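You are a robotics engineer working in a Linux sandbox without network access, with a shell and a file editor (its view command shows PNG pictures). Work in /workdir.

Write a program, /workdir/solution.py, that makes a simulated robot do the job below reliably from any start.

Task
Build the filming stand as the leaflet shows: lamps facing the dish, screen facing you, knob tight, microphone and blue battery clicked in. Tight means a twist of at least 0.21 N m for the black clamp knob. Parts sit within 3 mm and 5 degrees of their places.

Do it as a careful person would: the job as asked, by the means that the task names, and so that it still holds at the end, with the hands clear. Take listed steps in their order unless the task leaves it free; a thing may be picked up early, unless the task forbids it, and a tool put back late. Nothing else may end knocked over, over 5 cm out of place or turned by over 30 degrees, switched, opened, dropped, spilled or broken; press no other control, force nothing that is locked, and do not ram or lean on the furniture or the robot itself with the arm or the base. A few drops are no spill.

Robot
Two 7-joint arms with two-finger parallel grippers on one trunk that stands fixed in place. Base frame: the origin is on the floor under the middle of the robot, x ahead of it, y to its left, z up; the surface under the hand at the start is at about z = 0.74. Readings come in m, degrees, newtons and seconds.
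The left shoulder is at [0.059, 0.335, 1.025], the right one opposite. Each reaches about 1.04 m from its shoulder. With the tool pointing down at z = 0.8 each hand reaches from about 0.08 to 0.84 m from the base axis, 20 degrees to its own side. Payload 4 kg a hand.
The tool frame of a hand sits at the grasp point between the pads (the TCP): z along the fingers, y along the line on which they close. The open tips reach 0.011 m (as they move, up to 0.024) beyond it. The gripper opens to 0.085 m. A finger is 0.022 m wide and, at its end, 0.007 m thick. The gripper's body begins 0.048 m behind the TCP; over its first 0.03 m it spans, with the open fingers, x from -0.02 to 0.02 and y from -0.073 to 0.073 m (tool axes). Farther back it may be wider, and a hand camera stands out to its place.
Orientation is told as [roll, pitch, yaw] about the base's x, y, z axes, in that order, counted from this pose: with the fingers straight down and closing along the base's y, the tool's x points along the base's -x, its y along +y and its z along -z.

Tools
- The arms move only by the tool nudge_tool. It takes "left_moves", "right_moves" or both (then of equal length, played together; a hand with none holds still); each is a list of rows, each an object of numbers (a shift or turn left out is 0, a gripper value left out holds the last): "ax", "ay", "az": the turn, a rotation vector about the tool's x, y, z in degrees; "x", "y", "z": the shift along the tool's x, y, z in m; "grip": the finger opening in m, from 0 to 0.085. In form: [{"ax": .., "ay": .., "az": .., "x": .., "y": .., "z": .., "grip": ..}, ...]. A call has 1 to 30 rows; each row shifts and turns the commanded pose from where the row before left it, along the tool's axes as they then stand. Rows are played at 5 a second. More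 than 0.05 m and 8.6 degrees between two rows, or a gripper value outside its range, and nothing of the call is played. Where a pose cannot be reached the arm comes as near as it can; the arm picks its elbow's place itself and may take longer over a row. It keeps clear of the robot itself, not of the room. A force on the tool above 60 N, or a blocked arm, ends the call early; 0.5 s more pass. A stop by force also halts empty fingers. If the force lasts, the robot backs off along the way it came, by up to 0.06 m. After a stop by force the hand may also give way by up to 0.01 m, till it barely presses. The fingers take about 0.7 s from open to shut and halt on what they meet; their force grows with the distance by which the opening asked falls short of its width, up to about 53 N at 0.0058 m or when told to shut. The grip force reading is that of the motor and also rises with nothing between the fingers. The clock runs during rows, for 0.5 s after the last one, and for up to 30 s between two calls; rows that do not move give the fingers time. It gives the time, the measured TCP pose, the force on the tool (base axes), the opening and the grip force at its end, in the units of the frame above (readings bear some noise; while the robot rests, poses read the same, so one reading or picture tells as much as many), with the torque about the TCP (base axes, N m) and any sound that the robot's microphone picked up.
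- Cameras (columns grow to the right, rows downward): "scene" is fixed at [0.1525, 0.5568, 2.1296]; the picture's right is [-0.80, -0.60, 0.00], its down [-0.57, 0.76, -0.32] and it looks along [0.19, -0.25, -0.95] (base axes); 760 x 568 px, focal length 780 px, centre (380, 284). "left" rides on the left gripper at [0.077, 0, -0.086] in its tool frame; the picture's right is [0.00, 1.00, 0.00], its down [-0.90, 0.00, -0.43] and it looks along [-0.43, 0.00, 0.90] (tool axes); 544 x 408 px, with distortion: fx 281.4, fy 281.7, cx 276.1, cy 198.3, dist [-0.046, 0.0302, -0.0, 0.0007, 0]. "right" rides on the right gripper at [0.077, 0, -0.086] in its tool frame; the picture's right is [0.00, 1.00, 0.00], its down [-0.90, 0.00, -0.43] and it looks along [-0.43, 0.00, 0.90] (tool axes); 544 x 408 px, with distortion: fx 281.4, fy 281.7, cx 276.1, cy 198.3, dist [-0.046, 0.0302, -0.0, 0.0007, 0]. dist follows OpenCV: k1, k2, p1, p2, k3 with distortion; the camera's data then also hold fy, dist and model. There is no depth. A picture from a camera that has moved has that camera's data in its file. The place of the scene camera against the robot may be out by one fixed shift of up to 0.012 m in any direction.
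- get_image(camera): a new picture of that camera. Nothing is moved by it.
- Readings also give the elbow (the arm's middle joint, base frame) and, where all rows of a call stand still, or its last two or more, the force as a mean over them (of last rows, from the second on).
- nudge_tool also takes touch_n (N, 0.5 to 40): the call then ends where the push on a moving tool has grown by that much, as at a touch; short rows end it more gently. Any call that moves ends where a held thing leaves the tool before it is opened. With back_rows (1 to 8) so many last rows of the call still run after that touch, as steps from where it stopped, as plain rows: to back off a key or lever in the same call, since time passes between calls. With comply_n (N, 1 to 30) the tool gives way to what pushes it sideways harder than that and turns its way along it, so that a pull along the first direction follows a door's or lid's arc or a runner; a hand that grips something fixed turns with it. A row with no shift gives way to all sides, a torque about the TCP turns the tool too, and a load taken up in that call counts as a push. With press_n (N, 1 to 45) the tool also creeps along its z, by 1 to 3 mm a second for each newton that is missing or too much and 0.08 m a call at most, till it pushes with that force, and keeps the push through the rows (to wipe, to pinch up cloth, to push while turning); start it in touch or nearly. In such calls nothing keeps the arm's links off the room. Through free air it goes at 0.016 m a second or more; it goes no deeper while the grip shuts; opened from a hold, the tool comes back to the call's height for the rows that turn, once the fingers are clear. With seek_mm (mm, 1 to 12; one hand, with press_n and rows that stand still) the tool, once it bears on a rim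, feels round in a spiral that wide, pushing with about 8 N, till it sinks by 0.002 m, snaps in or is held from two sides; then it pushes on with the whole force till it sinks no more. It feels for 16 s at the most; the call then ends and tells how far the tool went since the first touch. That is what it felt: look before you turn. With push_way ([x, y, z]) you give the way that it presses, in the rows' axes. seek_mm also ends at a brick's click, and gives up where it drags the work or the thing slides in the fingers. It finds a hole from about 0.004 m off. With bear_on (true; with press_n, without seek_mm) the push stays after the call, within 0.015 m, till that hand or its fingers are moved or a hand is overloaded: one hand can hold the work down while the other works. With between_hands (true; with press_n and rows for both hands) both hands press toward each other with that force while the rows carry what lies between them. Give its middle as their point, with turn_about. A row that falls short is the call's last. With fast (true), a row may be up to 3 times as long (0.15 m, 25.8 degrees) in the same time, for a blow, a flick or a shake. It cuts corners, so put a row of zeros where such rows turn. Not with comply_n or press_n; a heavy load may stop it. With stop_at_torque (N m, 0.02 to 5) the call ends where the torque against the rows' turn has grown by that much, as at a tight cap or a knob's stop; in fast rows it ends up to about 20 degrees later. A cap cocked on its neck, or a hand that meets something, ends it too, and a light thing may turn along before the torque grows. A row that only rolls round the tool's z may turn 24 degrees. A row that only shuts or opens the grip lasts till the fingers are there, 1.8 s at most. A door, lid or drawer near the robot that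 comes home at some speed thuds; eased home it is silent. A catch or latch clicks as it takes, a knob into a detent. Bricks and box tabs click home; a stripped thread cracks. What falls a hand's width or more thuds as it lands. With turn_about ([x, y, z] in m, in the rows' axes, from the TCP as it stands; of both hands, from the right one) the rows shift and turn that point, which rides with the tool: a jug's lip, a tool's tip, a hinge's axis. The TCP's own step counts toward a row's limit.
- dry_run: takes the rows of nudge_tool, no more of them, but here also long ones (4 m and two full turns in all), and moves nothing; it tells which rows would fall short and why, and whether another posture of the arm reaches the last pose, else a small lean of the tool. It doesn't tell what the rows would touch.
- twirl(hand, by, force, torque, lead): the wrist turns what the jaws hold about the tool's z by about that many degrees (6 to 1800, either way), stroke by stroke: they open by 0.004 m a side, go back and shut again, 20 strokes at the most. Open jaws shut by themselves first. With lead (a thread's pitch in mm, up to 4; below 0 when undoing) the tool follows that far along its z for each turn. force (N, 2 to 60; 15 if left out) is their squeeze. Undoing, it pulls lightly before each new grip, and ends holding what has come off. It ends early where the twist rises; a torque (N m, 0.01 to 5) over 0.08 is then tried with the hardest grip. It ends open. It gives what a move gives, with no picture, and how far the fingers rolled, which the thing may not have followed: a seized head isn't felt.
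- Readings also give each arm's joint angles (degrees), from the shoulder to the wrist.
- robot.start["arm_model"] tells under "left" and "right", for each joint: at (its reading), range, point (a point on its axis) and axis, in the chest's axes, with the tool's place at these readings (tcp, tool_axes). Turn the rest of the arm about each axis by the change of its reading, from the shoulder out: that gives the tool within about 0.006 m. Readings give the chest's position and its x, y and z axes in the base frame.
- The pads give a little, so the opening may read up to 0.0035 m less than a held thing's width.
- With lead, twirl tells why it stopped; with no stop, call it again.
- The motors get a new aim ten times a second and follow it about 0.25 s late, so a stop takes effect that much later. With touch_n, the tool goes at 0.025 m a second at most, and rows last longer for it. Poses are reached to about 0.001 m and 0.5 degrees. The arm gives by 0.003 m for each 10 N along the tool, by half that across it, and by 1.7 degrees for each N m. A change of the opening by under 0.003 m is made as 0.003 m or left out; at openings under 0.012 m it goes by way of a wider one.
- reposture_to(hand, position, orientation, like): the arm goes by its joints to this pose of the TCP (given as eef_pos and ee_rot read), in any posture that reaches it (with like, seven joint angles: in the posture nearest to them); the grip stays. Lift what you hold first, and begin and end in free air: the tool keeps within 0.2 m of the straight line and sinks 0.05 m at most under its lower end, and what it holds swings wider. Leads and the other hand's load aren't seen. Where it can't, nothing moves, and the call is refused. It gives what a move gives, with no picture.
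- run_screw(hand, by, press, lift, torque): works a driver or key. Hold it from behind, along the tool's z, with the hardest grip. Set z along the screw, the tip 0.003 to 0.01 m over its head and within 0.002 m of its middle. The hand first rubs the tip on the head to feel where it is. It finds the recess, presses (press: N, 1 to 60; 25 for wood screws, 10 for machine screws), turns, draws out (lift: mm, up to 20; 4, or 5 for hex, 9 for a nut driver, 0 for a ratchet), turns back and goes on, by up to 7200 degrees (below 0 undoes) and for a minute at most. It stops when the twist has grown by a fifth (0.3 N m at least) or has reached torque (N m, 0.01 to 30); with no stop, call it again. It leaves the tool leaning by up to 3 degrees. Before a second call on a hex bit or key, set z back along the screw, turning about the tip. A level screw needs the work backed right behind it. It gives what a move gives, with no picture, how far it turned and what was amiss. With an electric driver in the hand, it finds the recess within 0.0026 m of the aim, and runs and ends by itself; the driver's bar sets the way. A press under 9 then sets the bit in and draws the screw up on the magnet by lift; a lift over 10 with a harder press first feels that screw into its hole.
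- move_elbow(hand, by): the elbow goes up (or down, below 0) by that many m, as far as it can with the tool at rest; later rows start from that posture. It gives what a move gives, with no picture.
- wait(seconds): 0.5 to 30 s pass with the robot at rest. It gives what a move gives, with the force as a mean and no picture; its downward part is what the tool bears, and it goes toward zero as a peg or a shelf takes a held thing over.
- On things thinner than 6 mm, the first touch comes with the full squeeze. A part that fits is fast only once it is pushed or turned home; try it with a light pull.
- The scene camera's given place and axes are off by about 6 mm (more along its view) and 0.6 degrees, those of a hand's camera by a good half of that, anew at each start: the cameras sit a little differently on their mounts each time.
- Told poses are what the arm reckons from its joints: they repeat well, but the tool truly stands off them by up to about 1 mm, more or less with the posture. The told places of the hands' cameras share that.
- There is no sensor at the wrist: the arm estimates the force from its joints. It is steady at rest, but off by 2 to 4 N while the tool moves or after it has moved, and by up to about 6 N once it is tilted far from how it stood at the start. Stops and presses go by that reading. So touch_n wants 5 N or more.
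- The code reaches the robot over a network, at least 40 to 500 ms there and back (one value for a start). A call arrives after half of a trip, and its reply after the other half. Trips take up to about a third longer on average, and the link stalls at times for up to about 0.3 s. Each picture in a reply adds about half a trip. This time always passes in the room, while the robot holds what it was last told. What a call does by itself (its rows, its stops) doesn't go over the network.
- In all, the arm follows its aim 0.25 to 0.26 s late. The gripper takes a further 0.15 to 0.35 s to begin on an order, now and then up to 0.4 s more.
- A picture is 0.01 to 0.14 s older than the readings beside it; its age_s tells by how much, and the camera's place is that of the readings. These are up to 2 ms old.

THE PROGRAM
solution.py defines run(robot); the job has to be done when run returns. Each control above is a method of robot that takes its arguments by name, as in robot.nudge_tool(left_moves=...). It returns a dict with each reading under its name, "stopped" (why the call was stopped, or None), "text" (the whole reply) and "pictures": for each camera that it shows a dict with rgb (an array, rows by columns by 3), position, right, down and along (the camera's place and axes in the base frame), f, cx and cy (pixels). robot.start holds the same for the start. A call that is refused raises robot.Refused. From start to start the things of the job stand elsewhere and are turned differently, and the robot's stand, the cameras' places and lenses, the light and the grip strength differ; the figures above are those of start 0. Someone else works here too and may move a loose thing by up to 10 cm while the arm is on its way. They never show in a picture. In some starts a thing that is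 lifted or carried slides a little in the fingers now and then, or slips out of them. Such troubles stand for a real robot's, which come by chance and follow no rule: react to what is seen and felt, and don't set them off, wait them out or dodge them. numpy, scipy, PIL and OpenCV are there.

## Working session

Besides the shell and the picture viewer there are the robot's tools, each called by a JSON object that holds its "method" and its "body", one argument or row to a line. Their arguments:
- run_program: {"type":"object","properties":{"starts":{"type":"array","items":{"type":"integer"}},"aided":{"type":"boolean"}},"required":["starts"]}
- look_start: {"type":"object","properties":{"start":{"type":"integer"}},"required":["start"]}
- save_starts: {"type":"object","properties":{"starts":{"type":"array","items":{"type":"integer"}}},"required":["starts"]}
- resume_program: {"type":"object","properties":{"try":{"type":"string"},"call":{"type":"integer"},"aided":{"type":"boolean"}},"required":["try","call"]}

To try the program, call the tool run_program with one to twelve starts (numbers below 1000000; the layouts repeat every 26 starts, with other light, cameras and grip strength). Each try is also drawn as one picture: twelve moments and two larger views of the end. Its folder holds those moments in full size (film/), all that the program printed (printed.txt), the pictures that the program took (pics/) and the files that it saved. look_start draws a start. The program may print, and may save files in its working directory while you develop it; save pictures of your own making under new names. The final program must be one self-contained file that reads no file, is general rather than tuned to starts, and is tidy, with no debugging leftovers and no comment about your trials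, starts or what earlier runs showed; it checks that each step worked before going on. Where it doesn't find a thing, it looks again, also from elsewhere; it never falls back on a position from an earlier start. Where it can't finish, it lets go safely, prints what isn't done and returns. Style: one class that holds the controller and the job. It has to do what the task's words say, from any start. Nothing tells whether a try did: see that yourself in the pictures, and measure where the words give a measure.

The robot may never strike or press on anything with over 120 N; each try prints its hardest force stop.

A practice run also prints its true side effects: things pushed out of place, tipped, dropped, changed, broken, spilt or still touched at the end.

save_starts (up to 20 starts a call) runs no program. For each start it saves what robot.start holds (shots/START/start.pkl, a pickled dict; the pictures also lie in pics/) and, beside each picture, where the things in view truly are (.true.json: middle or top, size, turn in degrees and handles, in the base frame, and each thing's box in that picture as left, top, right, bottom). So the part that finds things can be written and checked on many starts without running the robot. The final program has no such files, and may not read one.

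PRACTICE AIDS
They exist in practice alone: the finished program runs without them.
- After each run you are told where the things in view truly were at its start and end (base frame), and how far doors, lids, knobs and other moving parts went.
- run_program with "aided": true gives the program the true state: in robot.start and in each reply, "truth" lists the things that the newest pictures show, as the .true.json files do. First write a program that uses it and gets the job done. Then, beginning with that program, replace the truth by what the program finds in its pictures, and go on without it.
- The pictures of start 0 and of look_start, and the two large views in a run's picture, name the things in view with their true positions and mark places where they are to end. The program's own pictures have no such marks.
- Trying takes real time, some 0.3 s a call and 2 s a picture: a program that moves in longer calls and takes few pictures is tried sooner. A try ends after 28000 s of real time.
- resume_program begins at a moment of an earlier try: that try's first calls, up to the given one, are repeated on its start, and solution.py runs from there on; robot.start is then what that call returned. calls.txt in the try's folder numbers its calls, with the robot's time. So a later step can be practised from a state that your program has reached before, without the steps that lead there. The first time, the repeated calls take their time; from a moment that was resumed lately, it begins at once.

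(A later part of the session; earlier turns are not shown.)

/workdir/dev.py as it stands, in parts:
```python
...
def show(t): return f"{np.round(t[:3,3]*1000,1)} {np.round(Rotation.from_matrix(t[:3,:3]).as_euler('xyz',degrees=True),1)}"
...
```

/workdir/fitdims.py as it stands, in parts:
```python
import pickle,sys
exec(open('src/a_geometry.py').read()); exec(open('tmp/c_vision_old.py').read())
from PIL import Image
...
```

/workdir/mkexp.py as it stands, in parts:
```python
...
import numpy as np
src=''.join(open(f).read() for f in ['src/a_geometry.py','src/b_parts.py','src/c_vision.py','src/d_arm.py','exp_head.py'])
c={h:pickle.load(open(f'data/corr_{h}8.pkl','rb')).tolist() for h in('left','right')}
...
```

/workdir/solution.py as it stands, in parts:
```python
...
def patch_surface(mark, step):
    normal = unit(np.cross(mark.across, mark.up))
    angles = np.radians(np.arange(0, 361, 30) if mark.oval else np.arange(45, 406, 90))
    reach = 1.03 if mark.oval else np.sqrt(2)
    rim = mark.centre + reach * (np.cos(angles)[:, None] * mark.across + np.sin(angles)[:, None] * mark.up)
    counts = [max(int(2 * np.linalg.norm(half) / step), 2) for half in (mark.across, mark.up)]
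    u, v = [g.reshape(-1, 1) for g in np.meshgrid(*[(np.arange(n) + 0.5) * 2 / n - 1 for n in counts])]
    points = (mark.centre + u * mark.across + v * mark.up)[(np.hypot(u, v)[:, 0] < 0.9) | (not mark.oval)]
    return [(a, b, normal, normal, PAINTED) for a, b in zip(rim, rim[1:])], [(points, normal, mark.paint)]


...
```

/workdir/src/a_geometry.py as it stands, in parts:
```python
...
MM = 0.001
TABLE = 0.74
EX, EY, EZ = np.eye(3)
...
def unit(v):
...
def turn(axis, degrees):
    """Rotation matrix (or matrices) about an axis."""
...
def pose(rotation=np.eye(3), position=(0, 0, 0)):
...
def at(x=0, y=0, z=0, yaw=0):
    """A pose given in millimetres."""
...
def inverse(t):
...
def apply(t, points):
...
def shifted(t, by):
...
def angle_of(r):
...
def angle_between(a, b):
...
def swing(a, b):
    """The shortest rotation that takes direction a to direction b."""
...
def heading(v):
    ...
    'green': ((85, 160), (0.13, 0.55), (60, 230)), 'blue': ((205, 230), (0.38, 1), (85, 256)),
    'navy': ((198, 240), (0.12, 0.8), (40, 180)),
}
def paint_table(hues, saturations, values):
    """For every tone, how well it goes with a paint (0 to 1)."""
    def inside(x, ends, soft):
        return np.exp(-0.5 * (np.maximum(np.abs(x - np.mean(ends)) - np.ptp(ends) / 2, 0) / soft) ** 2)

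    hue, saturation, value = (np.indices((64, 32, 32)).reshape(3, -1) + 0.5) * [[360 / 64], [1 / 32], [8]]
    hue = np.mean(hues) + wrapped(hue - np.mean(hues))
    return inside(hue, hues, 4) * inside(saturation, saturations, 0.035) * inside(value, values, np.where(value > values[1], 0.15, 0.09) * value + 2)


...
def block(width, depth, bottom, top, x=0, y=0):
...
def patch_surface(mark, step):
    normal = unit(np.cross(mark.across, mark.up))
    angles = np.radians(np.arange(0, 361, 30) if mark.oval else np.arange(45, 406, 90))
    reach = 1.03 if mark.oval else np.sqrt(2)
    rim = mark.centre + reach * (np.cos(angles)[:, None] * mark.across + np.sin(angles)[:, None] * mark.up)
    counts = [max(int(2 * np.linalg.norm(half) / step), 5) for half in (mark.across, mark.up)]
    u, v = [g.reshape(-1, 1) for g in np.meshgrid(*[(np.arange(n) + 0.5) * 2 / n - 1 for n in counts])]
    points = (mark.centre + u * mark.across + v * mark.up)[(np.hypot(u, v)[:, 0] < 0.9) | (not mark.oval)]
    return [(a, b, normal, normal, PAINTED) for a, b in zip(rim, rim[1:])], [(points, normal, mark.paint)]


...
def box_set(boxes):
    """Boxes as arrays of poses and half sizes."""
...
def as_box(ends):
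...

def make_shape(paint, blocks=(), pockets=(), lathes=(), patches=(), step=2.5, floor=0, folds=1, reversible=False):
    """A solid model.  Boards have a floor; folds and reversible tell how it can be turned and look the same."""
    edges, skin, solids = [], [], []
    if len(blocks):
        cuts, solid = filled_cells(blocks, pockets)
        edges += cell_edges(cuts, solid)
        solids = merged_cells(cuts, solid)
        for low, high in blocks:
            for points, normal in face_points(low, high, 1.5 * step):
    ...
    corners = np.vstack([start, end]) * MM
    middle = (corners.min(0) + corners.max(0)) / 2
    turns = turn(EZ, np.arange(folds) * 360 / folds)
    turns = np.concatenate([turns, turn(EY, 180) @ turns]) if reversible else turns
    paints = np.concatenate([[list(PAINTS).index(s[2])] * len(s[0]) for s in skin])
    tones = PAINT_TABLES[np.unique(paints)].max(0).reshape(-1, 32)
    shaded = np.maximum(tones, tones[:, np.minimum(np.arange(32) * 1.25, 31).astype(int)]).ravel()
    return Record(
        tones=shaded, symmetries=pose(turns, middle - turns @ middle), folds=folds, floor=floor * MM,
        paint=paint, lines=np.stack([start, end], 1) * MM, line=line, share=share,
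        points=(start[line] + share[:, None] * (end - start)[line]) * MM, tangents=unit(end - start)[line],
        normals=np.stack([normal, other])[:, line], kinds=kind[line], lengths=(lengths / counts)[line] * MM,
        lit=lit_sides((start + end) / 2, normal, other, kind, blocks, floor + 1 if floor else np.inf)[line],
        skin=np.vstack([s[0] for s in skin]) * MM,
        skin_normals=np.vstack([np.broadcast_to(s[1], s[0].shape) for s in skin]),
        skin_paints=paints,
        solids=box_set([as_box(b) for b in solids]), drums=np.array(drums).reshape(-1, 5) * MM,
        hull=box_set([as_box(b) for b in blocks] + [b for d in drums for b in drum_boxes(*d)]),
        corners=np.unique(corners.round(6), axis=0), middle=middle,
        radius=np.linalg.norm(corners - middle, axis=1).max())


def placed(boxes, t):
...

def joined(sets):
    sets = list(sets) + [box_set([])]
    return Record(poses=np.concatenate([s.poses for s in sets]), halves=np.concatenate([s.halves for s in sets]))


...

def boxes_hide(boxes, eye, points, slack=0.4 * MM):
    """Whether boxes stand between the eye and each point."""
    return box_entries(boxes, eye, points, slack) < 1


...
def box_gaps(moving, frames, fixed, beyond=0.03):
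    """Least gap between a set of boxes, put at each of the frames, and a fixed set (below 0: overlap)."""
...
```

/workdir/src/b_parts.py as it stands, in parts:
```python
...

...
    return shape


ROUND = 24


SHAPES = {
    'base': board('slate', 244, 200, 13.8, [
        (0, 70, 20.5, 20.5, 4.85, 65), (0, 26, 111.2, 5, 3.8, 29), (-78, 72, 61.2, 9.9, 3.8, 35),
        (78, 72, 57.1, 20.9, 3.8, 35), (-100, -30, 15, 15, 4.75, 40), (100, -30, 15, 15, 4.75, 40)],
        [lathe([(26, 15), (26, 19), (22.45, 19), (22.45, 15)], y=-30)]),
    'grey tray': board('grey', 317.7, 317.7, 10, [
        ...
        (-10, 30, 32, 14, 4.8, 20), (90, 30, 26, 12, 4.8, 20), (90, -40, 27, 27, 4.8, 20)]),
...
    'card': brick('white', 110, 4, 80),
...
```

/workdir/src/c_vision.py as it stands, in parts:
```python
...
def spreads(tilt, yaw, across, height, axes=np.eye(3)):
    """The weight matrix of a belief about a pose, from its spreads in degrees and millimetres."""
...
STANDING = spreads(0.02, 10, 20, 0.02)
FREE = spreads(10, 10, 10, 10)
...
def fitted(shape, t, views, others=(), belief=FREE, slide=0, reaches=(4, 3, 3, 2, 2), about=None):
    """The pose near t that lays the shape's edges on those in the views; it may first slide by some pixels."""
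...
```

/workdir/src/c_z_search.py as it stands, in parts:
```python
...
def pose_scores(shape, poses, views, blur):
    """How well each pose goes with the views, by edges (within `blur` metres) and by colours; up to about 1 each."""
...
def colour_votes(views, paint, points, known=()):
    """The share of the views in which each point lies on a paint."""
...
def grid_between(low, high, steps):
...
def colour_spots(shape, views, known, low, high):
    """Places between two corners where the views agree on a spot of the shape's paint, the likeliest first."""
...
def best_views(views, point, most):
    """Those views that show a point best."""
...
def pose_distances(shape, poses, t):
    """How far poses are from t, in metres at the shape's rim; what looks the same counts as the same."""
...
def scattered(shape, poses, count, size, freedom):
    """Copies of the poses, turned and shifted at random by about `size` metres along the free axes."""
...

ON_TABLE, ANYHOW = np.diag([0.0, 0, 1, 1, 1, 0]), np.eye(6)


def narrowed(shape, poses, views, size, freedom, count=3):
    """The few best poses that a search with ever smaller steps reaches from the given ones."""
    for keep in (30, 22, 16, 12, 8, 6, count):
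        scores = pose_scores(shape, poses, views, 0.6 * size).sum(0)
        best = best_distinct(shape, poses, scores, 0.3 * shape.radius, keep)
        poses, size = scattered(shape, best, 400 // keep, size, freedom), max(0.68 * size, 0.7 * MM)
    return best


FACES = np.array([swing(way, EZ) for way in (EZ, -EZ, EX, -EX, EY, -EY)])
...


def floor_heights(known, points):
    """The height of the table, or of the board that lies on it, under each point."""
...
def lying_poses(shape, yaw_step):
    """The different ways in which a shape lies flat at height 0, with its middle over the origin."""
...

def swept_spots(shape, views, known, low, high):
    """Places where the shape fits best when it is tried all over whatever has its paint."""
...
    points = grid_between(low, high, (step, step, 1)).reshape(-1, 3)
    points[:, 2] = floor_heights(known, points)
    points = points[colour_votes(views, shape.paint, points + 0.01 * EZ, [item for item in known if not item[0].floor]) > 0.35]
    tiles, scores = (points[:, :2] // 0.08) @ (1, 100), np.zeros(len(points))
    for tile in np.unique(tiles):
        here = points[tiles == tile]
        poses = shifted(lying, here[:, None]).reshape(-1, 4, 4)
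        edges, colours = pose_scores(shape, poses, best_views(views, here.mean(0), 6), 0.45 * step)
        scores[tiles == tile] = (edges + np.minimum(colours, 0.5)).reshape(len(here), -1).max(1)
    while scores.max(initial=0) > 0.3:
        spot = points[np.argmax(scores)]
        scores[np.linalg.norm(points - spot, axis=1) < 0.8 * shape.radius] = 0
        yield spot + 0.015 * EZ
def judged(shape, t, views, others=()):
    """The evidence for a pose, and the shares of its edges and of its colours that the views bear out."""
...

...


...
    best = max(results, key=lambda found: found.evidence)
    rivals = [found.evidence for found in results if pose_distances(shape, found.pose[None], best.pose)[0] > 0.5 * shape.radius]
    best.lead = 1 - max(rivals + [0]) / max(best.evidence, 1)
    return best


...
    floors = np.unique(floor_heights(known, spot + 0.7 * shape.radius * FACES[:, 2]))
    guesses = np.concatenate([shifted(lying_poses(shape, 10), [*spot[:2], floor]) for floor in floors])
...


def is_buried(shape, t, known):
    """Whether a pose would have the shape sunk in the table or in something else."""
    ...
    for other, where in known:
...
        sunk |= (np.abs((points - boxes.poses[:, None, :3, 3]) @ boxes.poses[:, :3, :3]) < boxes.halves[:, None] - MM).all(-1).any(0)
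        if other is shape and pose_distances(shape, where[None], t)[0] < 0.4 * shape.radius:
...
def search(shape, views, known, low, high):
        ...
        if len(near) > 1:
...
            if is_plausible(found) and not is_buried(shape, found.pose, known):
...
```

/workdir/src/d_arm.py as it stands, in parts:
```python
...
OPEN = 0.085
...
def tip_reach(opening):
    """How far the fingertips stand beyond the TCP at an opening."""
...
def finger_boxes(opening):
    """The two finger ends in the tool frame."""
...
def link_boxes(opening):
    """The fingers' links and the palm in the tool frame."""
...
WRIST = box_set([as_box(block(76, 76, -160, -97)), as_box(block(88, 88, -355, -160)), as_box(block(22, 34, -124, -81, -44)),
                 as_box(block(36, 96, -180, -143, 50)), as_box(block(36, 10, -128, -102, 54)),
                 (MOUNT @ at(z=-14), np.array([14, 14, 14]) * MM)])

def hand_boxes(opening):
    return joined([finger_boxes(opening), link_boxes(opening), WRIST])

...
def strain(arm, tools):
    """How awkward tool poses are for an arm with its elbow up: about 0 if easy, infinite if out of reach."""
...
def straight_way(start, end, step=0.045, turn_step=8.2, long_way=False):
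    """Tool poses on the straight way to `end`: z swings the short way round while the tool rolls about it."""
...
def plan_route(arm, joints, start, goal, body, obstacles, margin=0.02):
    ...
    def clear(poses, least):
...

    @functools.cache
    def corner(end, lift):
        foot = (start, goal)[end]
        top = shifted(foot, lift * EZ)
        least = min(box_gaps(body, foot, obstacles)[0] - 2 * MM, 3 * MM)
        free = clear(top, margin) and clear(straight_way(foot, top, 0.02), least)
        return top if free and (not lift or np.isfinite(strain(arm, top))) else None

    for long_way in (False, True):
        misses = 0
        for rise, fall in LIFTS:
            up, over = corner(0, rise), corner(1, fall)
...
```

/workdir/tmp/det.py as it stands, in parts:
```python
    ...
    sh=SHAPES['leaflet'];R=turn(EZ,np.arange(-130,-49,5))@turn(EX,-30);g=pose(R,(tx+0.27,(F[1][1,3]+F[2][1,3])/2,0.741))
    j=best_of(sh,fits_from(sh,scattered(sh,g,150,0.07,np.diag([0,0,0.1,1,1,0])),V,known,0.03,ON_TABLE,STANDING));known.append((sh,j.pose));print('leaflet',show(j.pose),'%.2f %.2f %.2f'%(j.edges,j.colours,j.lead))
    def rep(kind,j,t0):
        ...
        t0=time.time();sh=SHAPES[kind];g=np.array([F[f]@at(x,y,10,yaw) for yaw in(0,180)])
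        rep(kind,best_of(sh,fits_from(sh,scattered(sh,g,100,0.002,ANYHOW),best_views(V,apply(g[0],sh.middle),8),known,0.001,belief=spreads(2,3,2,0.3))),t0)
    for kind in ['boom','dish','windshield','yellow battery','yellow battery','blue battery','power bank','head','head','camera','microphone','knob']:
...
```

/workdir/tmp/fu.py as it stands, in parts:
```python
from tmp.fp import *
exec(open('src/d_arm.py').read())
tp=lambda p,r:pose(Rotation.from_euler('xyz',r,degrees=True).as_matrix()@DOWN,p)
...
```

View /workdir/tmp/m.png

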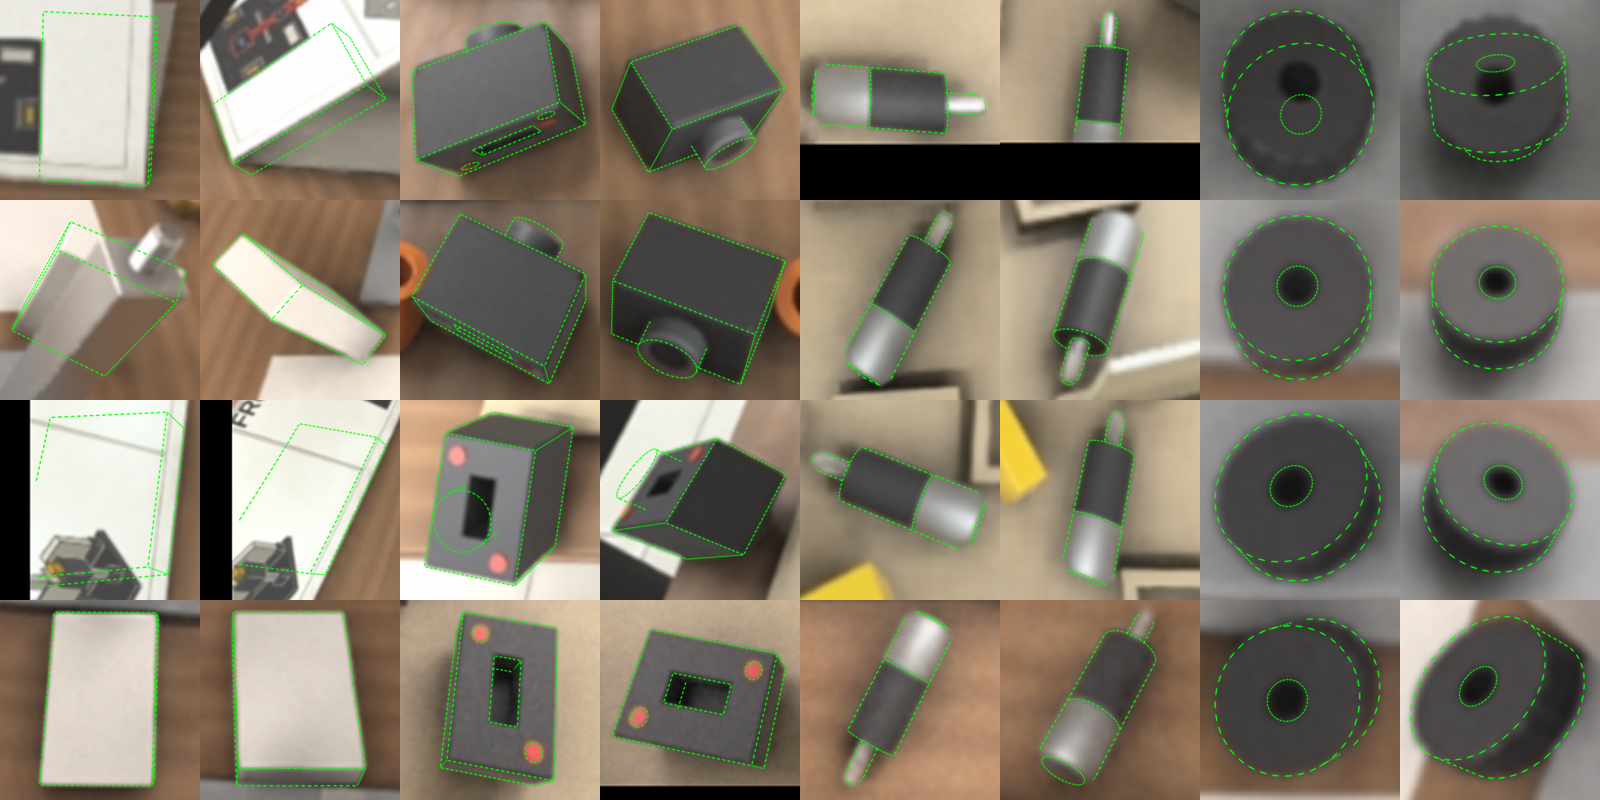

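```bash
cd /workdir && python - <<'E'
s=open('src/c_z_search.py').read()
old=s[s.index("def first_guesses("):s.index("def swept_spots(")]
s=s.replace(old,'')
old=s[s.index("def best_fit("):s.index("def is_buried(")]
new='''def fits_from(shape, guesses, views, known, size, freedom=ANYHOW, belief=FREE):
    """The judged poses that the search and the fit reach from the guesses."""
    return [judged(shape, fitted(shape, t, views, known, belief), views, known) for t in narrowed(shape, guesses, views, size, freedom)]


def best_of(shape, results):
    """The result with the most evidence; its `lead` tells how far ahead of other poses it is."""
    best = max(results, key=lambda found: found.evidence)
    rivals = [found.evidence for found in results if pose_distances(shape, found.pose[None], best.pose)[0] > 0.5 * shape.radius]
    best.lead = 1 - max(rivals + [0]) / max(best.evidence, 1)
    return best


def fit_at(shape, spot, views, known):
    """The best pose round a spot: lying flat, leaning, or one of these the other way round."""
    floors = np.unique(floor_heights(known, spot + 0.7 * shape.radius * FACES[:, 2]))
    guesses = np.concatenate([shifted(lying_poses(shape, 10), [*spot[:2], floor]) for floor in floors])
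    size, results = 0.2 * shape.radius, []
    for spread, freedom in (([0, 0, 0.3, 1, 1, 0], ON_TABLE), ([1.6, 1.6, 0.3, 0.7, 0.7, 0.5], ANYHOW)):
        results += fits_from(shape, scattered(shape, guesses, 1500 // len(guesses) + 1, size, np.diag(spread)), views, known, size, freedom)
    best = best_of(shape, results)
    if best.edges > 0.3:
        flips = best.pose @ pose(QUARTER_TURNS, shape.middle - QUARTER_TURNS @ shape.middle)
        flips = flips[pose_distances(shape, flips, best.pose) > 0.5 * shape.radius]
        results += fits_from(shape, scattered(shape, flips, 60, size, np.diag([0.2, 0.2, 0.2, 1, 1, 1])), views, known, 0.6 * size)
    return best_of(shape, results)


'''
s=s.replace(old,new)
s=s.replace("found = best_fit(shape, first_guesses(shape, spot, known), near, known, 0.2 * shape.radius)","found = fit_at(shape, spot, near, known)")
s=s.replace("(EZ, -EZ, EX, -EX, EY, -EY)])\n","(EZ, -EZ, EX, -EX, EY, -EY)])\nQUARTER_TURNS = np.concatenate([turn(EZ, yaw) @ FACES for yaw in (0, 90, 180, 270)])\n")
s=s.replace("freedom, count=4):","freedom, count=3):").replace("(40, 30, 22, 16, 12, 8, 6, count)","(30, 22, 16, 12, 8, 6, count)").replace("500 // keep","400 // keep").replace("max(0.7 * size","max(0.68 * size")
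s=s.replace("step, lying = 0.22 * shape.radius, lying_poses(shape, 20)","step, lying = max(0.22 * shape.radius, 0.006), lying_poses(shape, 20)")
s=s.replace("points + 0.01 * EZ) > 0.35]","points + 0.01 * EZ, [item for item in known if not item[0].floor]) > 0.35]")
s=s.replace("best_views(views, here.mean(0), 5)","best_views(views, here.mean(0), 6)")
s=s.replace("        boxes = placed(other.solids if len(other.solids.poses) else other.hull, where)\n","        boxes = placed(other.hull if len(other.drums) else other.solids, where)\n")
open('src/c_z_search.py','w').write(s)
s=open('src/a_geometry.py').read()
s=s.replace("inside(value, values, 0.09 * value + 2)","inside(value, values, np.where(value > values[1], 0.15, 0.09) * value + 2)")
s=s.replace("counts = [max(int(2 * np.linalg.norm(half) / step), 2)","counts = [max(int(2 * np.linalg.norm(half) / step), 5)")
s=s.replace("reversible=False, printed=False):","reversible=False):").replace("tones=np.maximum(shaded, printed), symmetries","tones=shaded, symmetries")
open('src/a_geometry.py','w').write(s)
s=open('src/b_parts.py').read()
s=s.replace("'leaflet': make_shape('white', [block(417, 4, 0, 297)], step=5, printed=True),","'leaflet': easel(417, 297),")
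s=s.replace("ROUND = 24\n",'''def easel(width, height):
    """A printed sheet of any colours, with the room that its stand takes up behind it."""
    shape = make_shape('white', [block(width, 4, 0, height)], step=5)
    shape.tones = np.ones_like(shape.tones)
    shape.solids = shape.hull = box_set([as_box(block(width + 4, 100, -2, height, 0, 47.9))])
    return shape


ROUND = 24
''')
open('src/b_parts.py','w').write(s)
s=open('tmp/det.py').read()
s=s.replace("best_fit(sh,scattered(sh,g,150,0.07,np.diag([0,0,0.1,1,1,0])),V,known,0.03,ON_TABLE,STANDING)","best_of(sh,fits_from(sh,scattered(sh,g,150,0.07,np.diag([0,0,0.1,1,1,0])),V,known,0.03,ON_TABLE,STANDING))")
s=s.replace("best_fit(sh,scattered(sh,g,100,0.002,ANYHOW),best_views(V,apply(g[0],sh.middle),8),known,0.001,belief=spreads(2,3,2,0.3))","best_of(sh,fits_from(sh,scattered(sh,g,100,0.002,ANYHOW),best_views(V,apply(g[0],sh.middle),8),known,0.001,belief=spreads(2,3,2,0.3)))").replace("t0>1.5","t0>3")
open('tmp/det.py','w').write(s)
E
python tmp/det.py 35 29 26 27
```

```text
leaflet [967.7 103.3 741. ] [-30.    0.  -95.4] 0.50 0.68 0.26
diffuser       t 0.2 err 89.3 c [ 783. -223.   44.] tilt 6 due 947 e 0.52 c 0.89 lead 1.00
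boom           t 4.1 err 0.9 c [533. 455.  27.] tilt 1 due 6524 e 0.71 c 0.90 lead 0.55
power bank     t 5.1 err 568.5 c [ 966. -199.   36.] tilt 28 due 1429 e 0.51 c 0.93 lead 0.50
head           t 4.0 err 1.0 c [ 620. -200.   35.] tilt 0 due 3496 e 0.69 c 0.88 lead 0.58
head           t 4.2 err 0.9 c [ 536. -105.   35.] tilt 0 due 3927 e 0.72 c 0.79 lead 0.56
microphone     t 5.4 err 0.0 c [ 663. -257.   19.] tilt 90 due 1044 e 0.72 c 0.90 lead 0.50
leaflet [912.9   8.6 741. ] [-30.    0.  -86.8] 0.62 0.83 1.00
power bank     t 5.3 err 0.5 c [802. 561.  42.] tilt 1 due 1413 e 0.55 c 0.78 lead 0.76
head           t 3.0 err 0.6 c [ 449. -292.   30.] tilt 12 due 2877 e 0.75 c 0.93 lead 0.40
head           t 3.6 err 0.5 c [ 552. -104.   35.] tilt 0 due 3868 e 0.70 c 0.83 lead 0.54
leaflet [712.8 107.1 741. ] [-30.    0.  -96.9] 0.61 0.82 1.00
card           t 0.1 err 2.6 c [518. 567.  52.] tilt 1 due 1684 e 0.53 c 0.76 lead 1.00
column         t 0.1 err 2.3 c [598. 597. 102.] tilt 0 due 2774 e 0.52 c 0.87 lead 1.00
stalk          t 0.1 err 1.6 c [598. 511.  56.] tilt 1 due 1003 e 0.47 c 0.96 lead 1.00
stalk          t 0.1 err 1.2 c [598. 451.  54.] tilt 1 due 1125 e 0.47 c 0.97 lead 1.00
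windshield     t 4.3 err 1.2 c [ 495. -279.   28.] tilt 3 due 748 e 0.52 c 0.86 lead 0.00
power bank     t 4.6 err 1.4 c [468. 448.  52.] tilt 1 due 1554 e 0.66 c 0.70 lead 0.40
knob           t 10.1 err 0.0 c [340. 583.  20.] tilt 0 due 1000 e 0.76 c 0.57 lead 0.25
leaflet [770.   16.6 741. ] [-30.    0.  -86.8] 0.70 0.84 1.00
```

View /workdir/tmp/m.png

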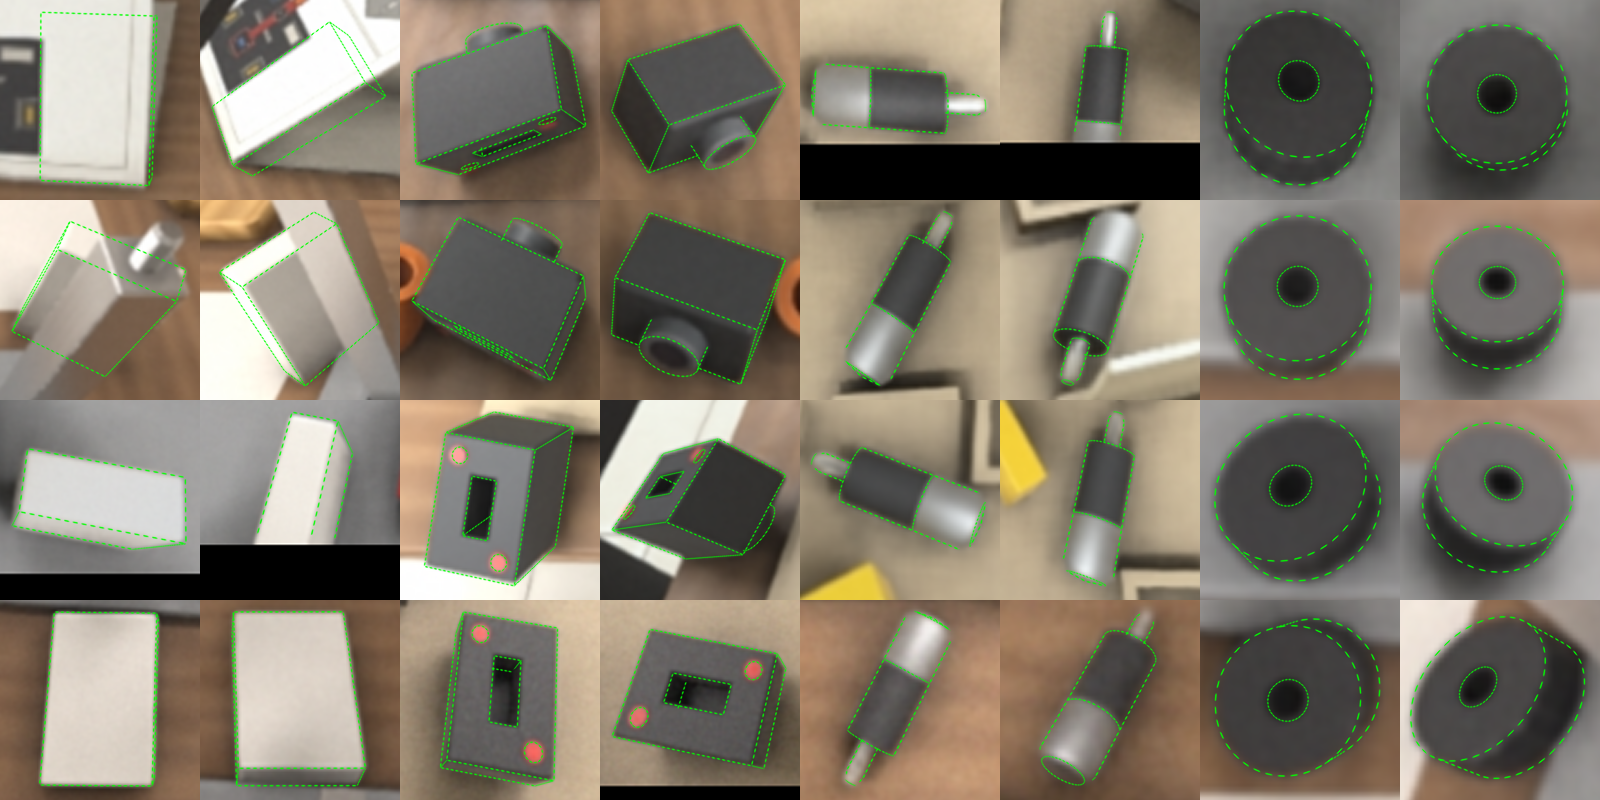

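```bash
cd /workdir && git init -q 2>/dev/null; python - <<'E'
s=open('src/a_geometry.py').read()
s=s.replace("    'navy': (","    'wood': ((20, 34), (0.3, 0.55), (70, 220)), 'navy': (")
s=s.replace("        solids=box_set([as_box(b) for b in solids]),","        handles=box_set([as_box(b) for b in blocks]), solids=box_set([as_box(b) for b in solids]),\n       ")
s=s.replace('''def boxes_hide(boxes''','''def boxes_hold(boxes, points, slack=0):
    """Whether each point lies in one of the boxes."""
    return (np.abs((points - boxes.poses[:, None, :3, 3]) @ boxes.poses[:, :3, :3]) < boxes.halves[:, None] - slack).all(-1).any(0)


def boxes_hide(boxes''')
s=s.replace('''def joined(sets):''','''def some(boxes, which):
    return Record(poses=boxes.poses[which], halves=boxes.halves[which])


def joined(sets):''')
open('src/a_geometry.py','w').write(s)
s=open('src/b_parts.py').read()
s=s.replace("easel(417, 297)","easel(421, 297)")
s=s.rstrip()+"\nSHAPES['base'].handles = some(SHAPES['base'].handles, [1])  # it is moved by the column's socket\n"
open('src/b_parts.py','w').write(s)
s=open('src/c_z_search.py').read()
s=s.replace("""        boxes = placed(other.hull if len(other.drums) else other.solids, where)
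        sunk |= (np.abs((points - boxes.poses[:, None, :3, 3]) @ boxes.poses[:, :3, :3]) < boxes.halves[:, None] - MM).all(-1).any(0)
""","""        sunk |= boxes_hold(placed(other.hull if len(other.drums) else other.solids, where), points, MM)
""")
s+='''

def search_board(shape, views, known, low, high):
    """The likeliest pose of the base or a tray between two corners, or None."""
    best, most = None, 0.68
    for spot in itertools.islice(colour_spots(shape, views, known, [*low, TABLE + 0.012], [*high, TABLE + 0.012]), 4):
        guesses = pose(turn(EZ, np.arange(0, 360, 5)), [*spot[:2], TABLE])
        poses = narrowed(shape, scattered(shape, guesses, 20, 0.25 * shape.radius, SLIDING), views, 0.15 * shape.radius, ON_TABLE)
        edges, colours = pose_scores(shape, poses[:1], views, 0.004)[:, 0]
        if edges > most and colours > 0.1:
            best, most = poses[0], edges
        if most > 0.82:
            break
    return best


def search_leaflet(views, known, about):
    """The leaflet leans back, faces the robot and stands somewhere about a point; None if it doesn't show."""
    shape = SHAPES['leaflet']
    guesses = pose(turn(EZ, np.arange(-130, -49, 5)) @ turn(EX, -30), [*about, TABLE + MM])
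    poses = narrowed(shape, scattered(shape, guesses, 200, 0.08, SLIDING), views, 0.03, ON_TABLE)
    along = pose(position=np.arange(-0.25, 0.25, 0.004)[:, None] * EX)
    poses = narrowed(shape, (poses[:, None] @ along).reshape(-1, 4, 4), views, 0.008, ON_TABLE)
    return poses[0] if pose_scores(shape, poses[:1], views, 0.006)[0, 0] > 0.35 else None


def table_edge(views, low, high):
    """How near to the robot the table's wood reaches between two corners."""
    grid = grid_between([*low, TABLE], [*high, TABLE], (0.004, 0.02, 1))[:, :, 0]
    wooden = np.mean(colour_votes(views, 'wood', grid) > 0.5, 1) > 0.35
    return grid[np.argmax(wooden), 0, 0] if wooden.any() else high[0]


def refitted(shape, t, views, known, belief, size, freedom, about=None):
    """A pose measured anew: the fit from where it was, unless a search `size` metres round it does clearly better."""
    near = judged(shape, fitted(shape, t, views, known, belief, 3, about=about), views, known)
    far = narrowed(shape, scattered(shape, t[None], 600, size, freedom), views, 0.5 * size, freedom, 1)[0]
    far = judged(shape, fitted(shape, far, views, known, belief, about=about), views, known)
    best = far if far.evidence > near.evidence + 0.15 * abs(near.evidence) + 5 else near
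    best.moved = pose_distances(shape, best.pose[None], t)[0]
    return best


def nearest_alike(shape, t, like):
    """Of the poses in which a shape looks as it does at t, the one turned most like `like`."""
    alike = t @ shape.symmetries
    t = alike[np.argmin(angle_of(inverse(like) @ alike))]
    return t @ pose(turn(EZ, heading((inverse(t) @ like)[:, 0]))) if shape.folds == ROUND else t
'''
s=s.replace("ON_TABLE, ANYHOW = np.diag([0.0, 0, 1, 1, 1, 0]), np.eye(6)","ON_TABLE, SLIDING, ANYHOW = np.diag([0.0, 0, 1, 1, 1, 0]), np.diag([0, 0, 0.1, 1, 1, 0]), np.eye(6)")
open('src/c_z_search.py','w').write(s)
s=open('src/d_arm.py').read()
old=s[s.index("    @functools.cache\n    def corner"):s.index("    for long_way in (False, True):")]
new='''    @functools.cache
    def corner(end, lift):
        foot = (start, goal)[end]
        inward = unit((arm.points[1] - foot[:3, 3]) * (1, 1, 0))
        tops = shifted(foot, lift * EZ + np.array([0, 0.3, 0.6, 1])[:, None] * lift * inward)
        top = tops[np.argmin(strain(arm, tops) + (0, 1, 2, 3))]
        least = min(box_gaps(body, foot, obstacles)[0] - 2 * MM, 6 * MM)
        free = clear(top, margin) and clear(straight_way(foot, top, 0.02), least)
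        return top if free and (not lift or np.isfinite(strain(arm, top))) else None

'''
s=s.replace(old,new)
s=s.replace("def hand_boxes(opening):\n","def hand_boxes(opening):\n")
open('src/d_arm.py','w').write(s)
E
cat > src/d_grasp.py <<'E'


# ---------------------------------------------------------------------------------------------
# Grasps: tool poses in a part's own frame, with the width across the jaws and a cost.
# ---------------------------------------------------------------------------------------------

PLAY = 0.008  # the least by which the jaws are opened beyond a part's width


def gripping_faces(shape):
    """Opposite faces that the jaws can span: a frame with y across them, and the points where both are solid."""
    for t, half in zip(shape.handles.poses, shape.handles.halves):
        for a in np.nonzero(half < 0.0405)[0]:
            frame, size = t @ pose(np.roll(np.eye(3), a - 1, 0)), np.roll(half, 1 - a)
            counts = np.clip((size / 0.0008).astype(int), 3, 36)
            x, z = np.meshgrid(*[size[k] * ((np.arange(counts[k]) + 0.5) * 2 / counts[k] - 1) for k in (0, 2)])
            points = np.stack([x.ravel(), 0 * x.ravel(), z.ravel()], 1)
            solid = np.all([boxes_hold(shape.solids, apply(frame, points + side * (size[1] - 0.5 * MM) * EY)) for side in (-1, 1)], 0)
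            yield Record(frame=frame, width=2 * size[1], points=points[solid], area=4 * size[0] * size[2] / len(points),
                         band=0.010, beyond=0.003, edgewise=size[1] > 4.5 * size.min())
    if shape.folds == ROUND:
        radius, bottom, top = shape.drums[np.argmax(shape.drums[:, 0]), :3]
        points = grid_between((-2 * MM, 0, bottom + 0.5 * MM), (2 * MM, 0, top), (2 * MM, 1, MM)).reshape(-1, 3)
        yield Record(frame=np.eye(4), width=2 * radius, points=points, area=3.5 * MM ** 2, band=0.007, beyond=0.009, edgewise=False)


def face_grasps(face, middle):
    """Rows of tool pose, cost and lever (from the pads' hold to the part's middle) for one pair of faces."""
    for pitch in range(0, 360, 15):
        r = turn(EY, pitch)
        across, along = face.points @ r[:, 0], face.points @ r[:, 2]
        step = max(0.005, np.ptp(across) / 10)
        count = int((np.ptp(across) / 2 + 0.002) / step)
        for offset in (across.max() + across.min()) / 2 + step * np.arange(-count, count + 1):
            band = np.abs(across - offset) < face.band
            if not band.any():
                continue
            first, extent = along[band].min() - 0.7 * MM, np.ptp(along[band]) + 1.4 * MM
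            for depth in np.array([2.8, 6, 8.3, 10.3, 13, 16, 20, 25, 31]) * MM:
                touched = band & (along < first + depth - MM)
                area = touched.sum() * face.area / MM ** 2
                if depth < extent + face.beyond and area > (20 if extent < 0.005 and face.edgewise else 45):
                    hold = face.points[touched].mean(0)
                    cost = 130 / area + 0.5 * ((hold @ r[:, 0] - offset) / 0.008) ** 2 + 3 * face.edgewise
                    for flip in (0, 180):
                        tool = face.frame @ pose(r @ turn(EZ, flip), r @ (offset, 0, first + depth - tip_reach(face.width)))
                        yield tool, cost, (middle - apply(face.frame, hold)) @ tool[:3, :3]


@functools.cache
def grasps_of(kind):
    """Every way to hold a part in which the hand touches it with the pads alone."""
    shape, columns = SHAPES[kind], []
    for face in gripping_faces(shape):
        rows = list(face_grasps(face, shape.skin.mean(0))) if len(face.points) else []
        if rows:
            poses, costs, levers = map(np.array, zip(*rows))
            free = box_gaps(finger_boxes(face.width + 2 * MM), poses, shape.hull, MM) > 0
            free[free] = box_gaps(joined([link_boxes(face.width), WRIST]), poses[free], shape.hull, 0.006) > 0.005
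            count = free.sum()
            columns.append((poses[free], costs[free], levers[free], np.full(count, face.width), np.full(count, face.edgewise)))
    return Record(**dict(zip(('pose', 'cost', 'lever', 'width', 'edgewise'), map(np.concatenate, zip(*columns)))))


def chosen(grasps, which):
    """One grasp, or some, out of a set."""
    return Record(**{name: values[which] for name, values in vars(grasps).items()})


def crowding(widths, tools, ground, others):
    """What it costs that the hand comes near to things at these tool poses; infinite where it would touch."""
    costs = np.full(len(tools), np.inf)
    for width in np.unique(widths):
        opening = min(width + PLAY, OPEN)
        fingers, body = joined([finger_boxes(width), finger_boxes(opening)]), joined([link_boxes(opening), WRIST])
        index = np.nonzero(widths == width)[0]
        index = index[box_gaps(fingers, tools[index], ground, 2 * MM) > 0.9 * MM]
        gaps = box_gaps(finger_boxes(opening), tools[index], others, 0.007)
        index, gaps = index[gaps > 1.5 * MM], gaps[gaps > 1.5 * MM]
        more = box_gaps(body, tools[index], joined([ground, others]), 0.014)
        costs[index] = np.where(more > 0.004, ((0.007 - gaps) / 0.004) ** 2 + ((0.014 - more) / 0.007) ** 2, np.inf)
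    return costs


def grasp_options(arms, grasps, poses, ground, others, steepest, easy_tilt):
    """Tool poses for each grasp of a part at each pose, and for each hand what they cost."""
    tools = poses[None] @ grasps.pose[:, None]
    tilts = angle_between(tools[..., :3, 2], -EZ)
    levers = (tools[..., :2, :3] @ grasps.lever[:, None, :, None])[..., 0]
    shared = (tilts / easy_tilt) ** 2 + 0.5 * np.sum(levers ** 2, -1) / 0.04 ** 2
    costs, g_p = {}, np.nonzero(tilts < steepest)
    for hand, arm in arms.items():
        costs[hand] = np.full(tilts.shape, np.inf)
        beyond = np.maximum(-tools[..., 1, 3][g_p] * np.sign(arm.points[1, 1]) - 0.1, 0)
        costs[hand][g_p] = shared[g_p] + strain(arm, tools[g_p]) + (beyond / 0.1) ** 2
    g_p = np.nonzero(np.isfinite(np.min(list(costs.values()), 0)))
    near = crowding(grasps.width[g_p[0]], tools[g_p], ground, others)
    for hand in arms:
        costs[hand][g_p] += near
    return Record(tools=tools, costs=costs)


def best_opening(width, tool, others):
    """The opening that leaves the fingers the most room, both to the part and to its neighbours."""
    openings = np.clip(width + np.array([0.022, 0.016, 0.012, PLAY]), 0.014, OPEN)
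    room = [min(box_gaps(hand_boxes(opening), tool, others)[0] + MM, (opening - width) / 2) for opening in openings]
    return float(openings[np.argmax(room)])


def passing_pairs(grasps, first, second):
    """Pairs of grasps, from two lists of costs, that two hands can have on a part at once; the cheapest first."""
    a, b = [np.argsort(costs)[:min(np.isfinite(costs).sum(), 500)] for costs in (first, second)]
    i, j = np.nonzero(grasps.pose[a, :3, 2] @ grasps.pose[b, :3, 2].T < 0.3)
    order = np.argsort(first[a[i]] + second[b[j]])[:40000]
    a, b = a[i[order]], b[j[order]]
    between, gaps = inverse(grasps.pose[a]) @ grasps.pose[b], np.zeros(len(a))
    for widths in np.unique(np.c_[grasps.width[a], grasps.width[b]], axis=0):
        index = np.nonzero((grasps.width[a] == widths[0]) & (grasps.width[b] == widths[1]))[0]
        one, two = [joined([finger_boxes(width), finger_boxes(min(width + 0.014, OPEN))]) for width in widths]
        index = index[box_gaps(some(two, [0, 1, 4, 5]), between[index], some(one, [0, 1, 4, 5]), 0.005) > 0.004][:1200]
        one, two = [hand_boxes(min(width + 0.014, OPEN)) for width in widths]
        gaps[index] = box_gaps(two, between[index], one, 0.012)
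    costs = np.where(gaps > 0.004, first[a] + second[b] + ((0.012 - gaps) / 0.006) ** 2, np.inf)
    return [(costs[k], a[k], b[k]) for k in np.argsort(costs)[:12] if np.isfinite(costs[k])]


def levelled(shape, t):
    """The rotation nearest to that of t in which a shape lies flat."""
    r = (t @ shape.symmetries)[:, :3, :3]
    k, axis = np.unravel_index(np.argmax(np.abs(r[:, 2]) - 1e-4 * np.arange(len(r))[:, None]), (len(r), 3))
    return swing(r[k, :, axis] * np.sign(r[k, 2, axis]), EZ) @ t[:3, :3]


def base_way(start, target, swing_by, body, fixed, loose, edge):
    """Poses that slide the base to a point and turn it, its back raised over the trays, with the most room."""
    yaw, (x, y) = heading(start[:3, 0]), start[:2, 3]
    count = int(abs(swing_by) / 7.5) + 1
    tilt = 7 if abs(swing_by) > 20 else 0
    stages = [(yaw, 0)] * int(np.linalg.norm(target - (x, y)) / 0.015 + 1) + [(yaw, tilt / 2), (yaw, tilt)]
    stages += [(yaw + swing_by * (k + 1) / count, tilt) for k in range(count)] + [(yaw + swing_by, tilt / 2), (yaw + swing_by, 0)]
    ahead = round((target[0] - x) / 0.01) * 0.01
    places = grid_between((x + min(ahead, 0) - 0.03, y - 0.054, TABLE), (x + max(ahead, 0) + 0.06, y + 0.054, TABLE), (0.01, 0.006, 1)).reshape(-1, 3)
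    steps = (np.linalg.norm(places[:, None] - places, axis=-1) / 0.02) ** 2
    away = np.sum((places[:, :2] - target) ** 2, 1) / 0.04 ** 2
    totals, trail = np.where(np.linalg.norm(places[:, :2] - (x, y), axis=1) < MM, 0, np.inf), []

    @functools.cache
    def stage_costs(yaw, tilt):
        frames = pose(turn(EZ, yaw), places) @ at(y=-100) @ pose(turn(EX, tilt)) @ at(y=100)
        hard, soft = box_gaps(body, frames, fixed, 0.014), box_gaps(body, frames, loose, 0.01)
        front = apply(frames, [(-0.12, -0.1, 0), (0.12, -0.1, 0)])[..., 0].min(1)
        return frames, (60 * (hard < 2 * MM) + ((0.014 - hard) / 0.008) ** 2 + np.minimum((0.01 - soft) / 0.006, 2) ** 2
                        + (np.maximum(edge + 0.008 - front, 0) / 0.006) ** 2 + away * (0.25 if tilt else 0.05))

    for stage in stages:
        frames, costs = stage_costs(*stage)
        trail.append((frames, np.argmin(totals + steps, 1)))
        totals = np.min(totals + steps, 1) + costs
    k, way = np.argmin(totals + 10 * away), []
    cost = totals[k]
    for frames, before in reversed(trail):
        way.append(frames[k])
        k = before[k]
    return cost, np.array(way[::-1])
E
cat > tmp/g1.py <<'E'
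from dev import *
for k in SHAPES:
    if 'tray' in k or k=='leaflet': continue
    t=time.time();g=grasps_of(k);print(k,len(g.cost),np.unique(g.width)*1000,'%.2f'%g.cost.min(),'%.1fs'%(time.time()-t))
E
python tmp/g1.py
```

```text
base 2382 [30.2 30.2] 0.21 0.6s
card 4314 [ 4. 80.] 0.20 0.3s
dish 708 [66.] 0.88 0.1s
monitor 4984 [ 9. 60.] 0.19 0.4s
power bank 5840 [20. 56.] 0.20 0.4s
stalk 4614 [14.] 0.31 0.3s
head 8604 [36. 50. 56.] 0.21 0.6s
diffuser 5200 [ 4. 48. 62.] 0.20 0.4s
yellow battery 6368 [12. 30. 40.] 0.21 0.4s
column 5040 [20.] 0.20 0.4s
boom 13546 [14.8 21.7 31.  32.  34.  49.6 66.  77. ] 0.20 2.3s
knob 708 [30.6] 0.88 0.1s
microphone 1628 [18.] 0.41 0.1s
camera 8216 [35. 40. 56.] 0.21 0.7s
windshield 1292 [32.] 0.41 0.1s
blue battery 4976 [10. 24. 34.] 0.20 0.5s
```

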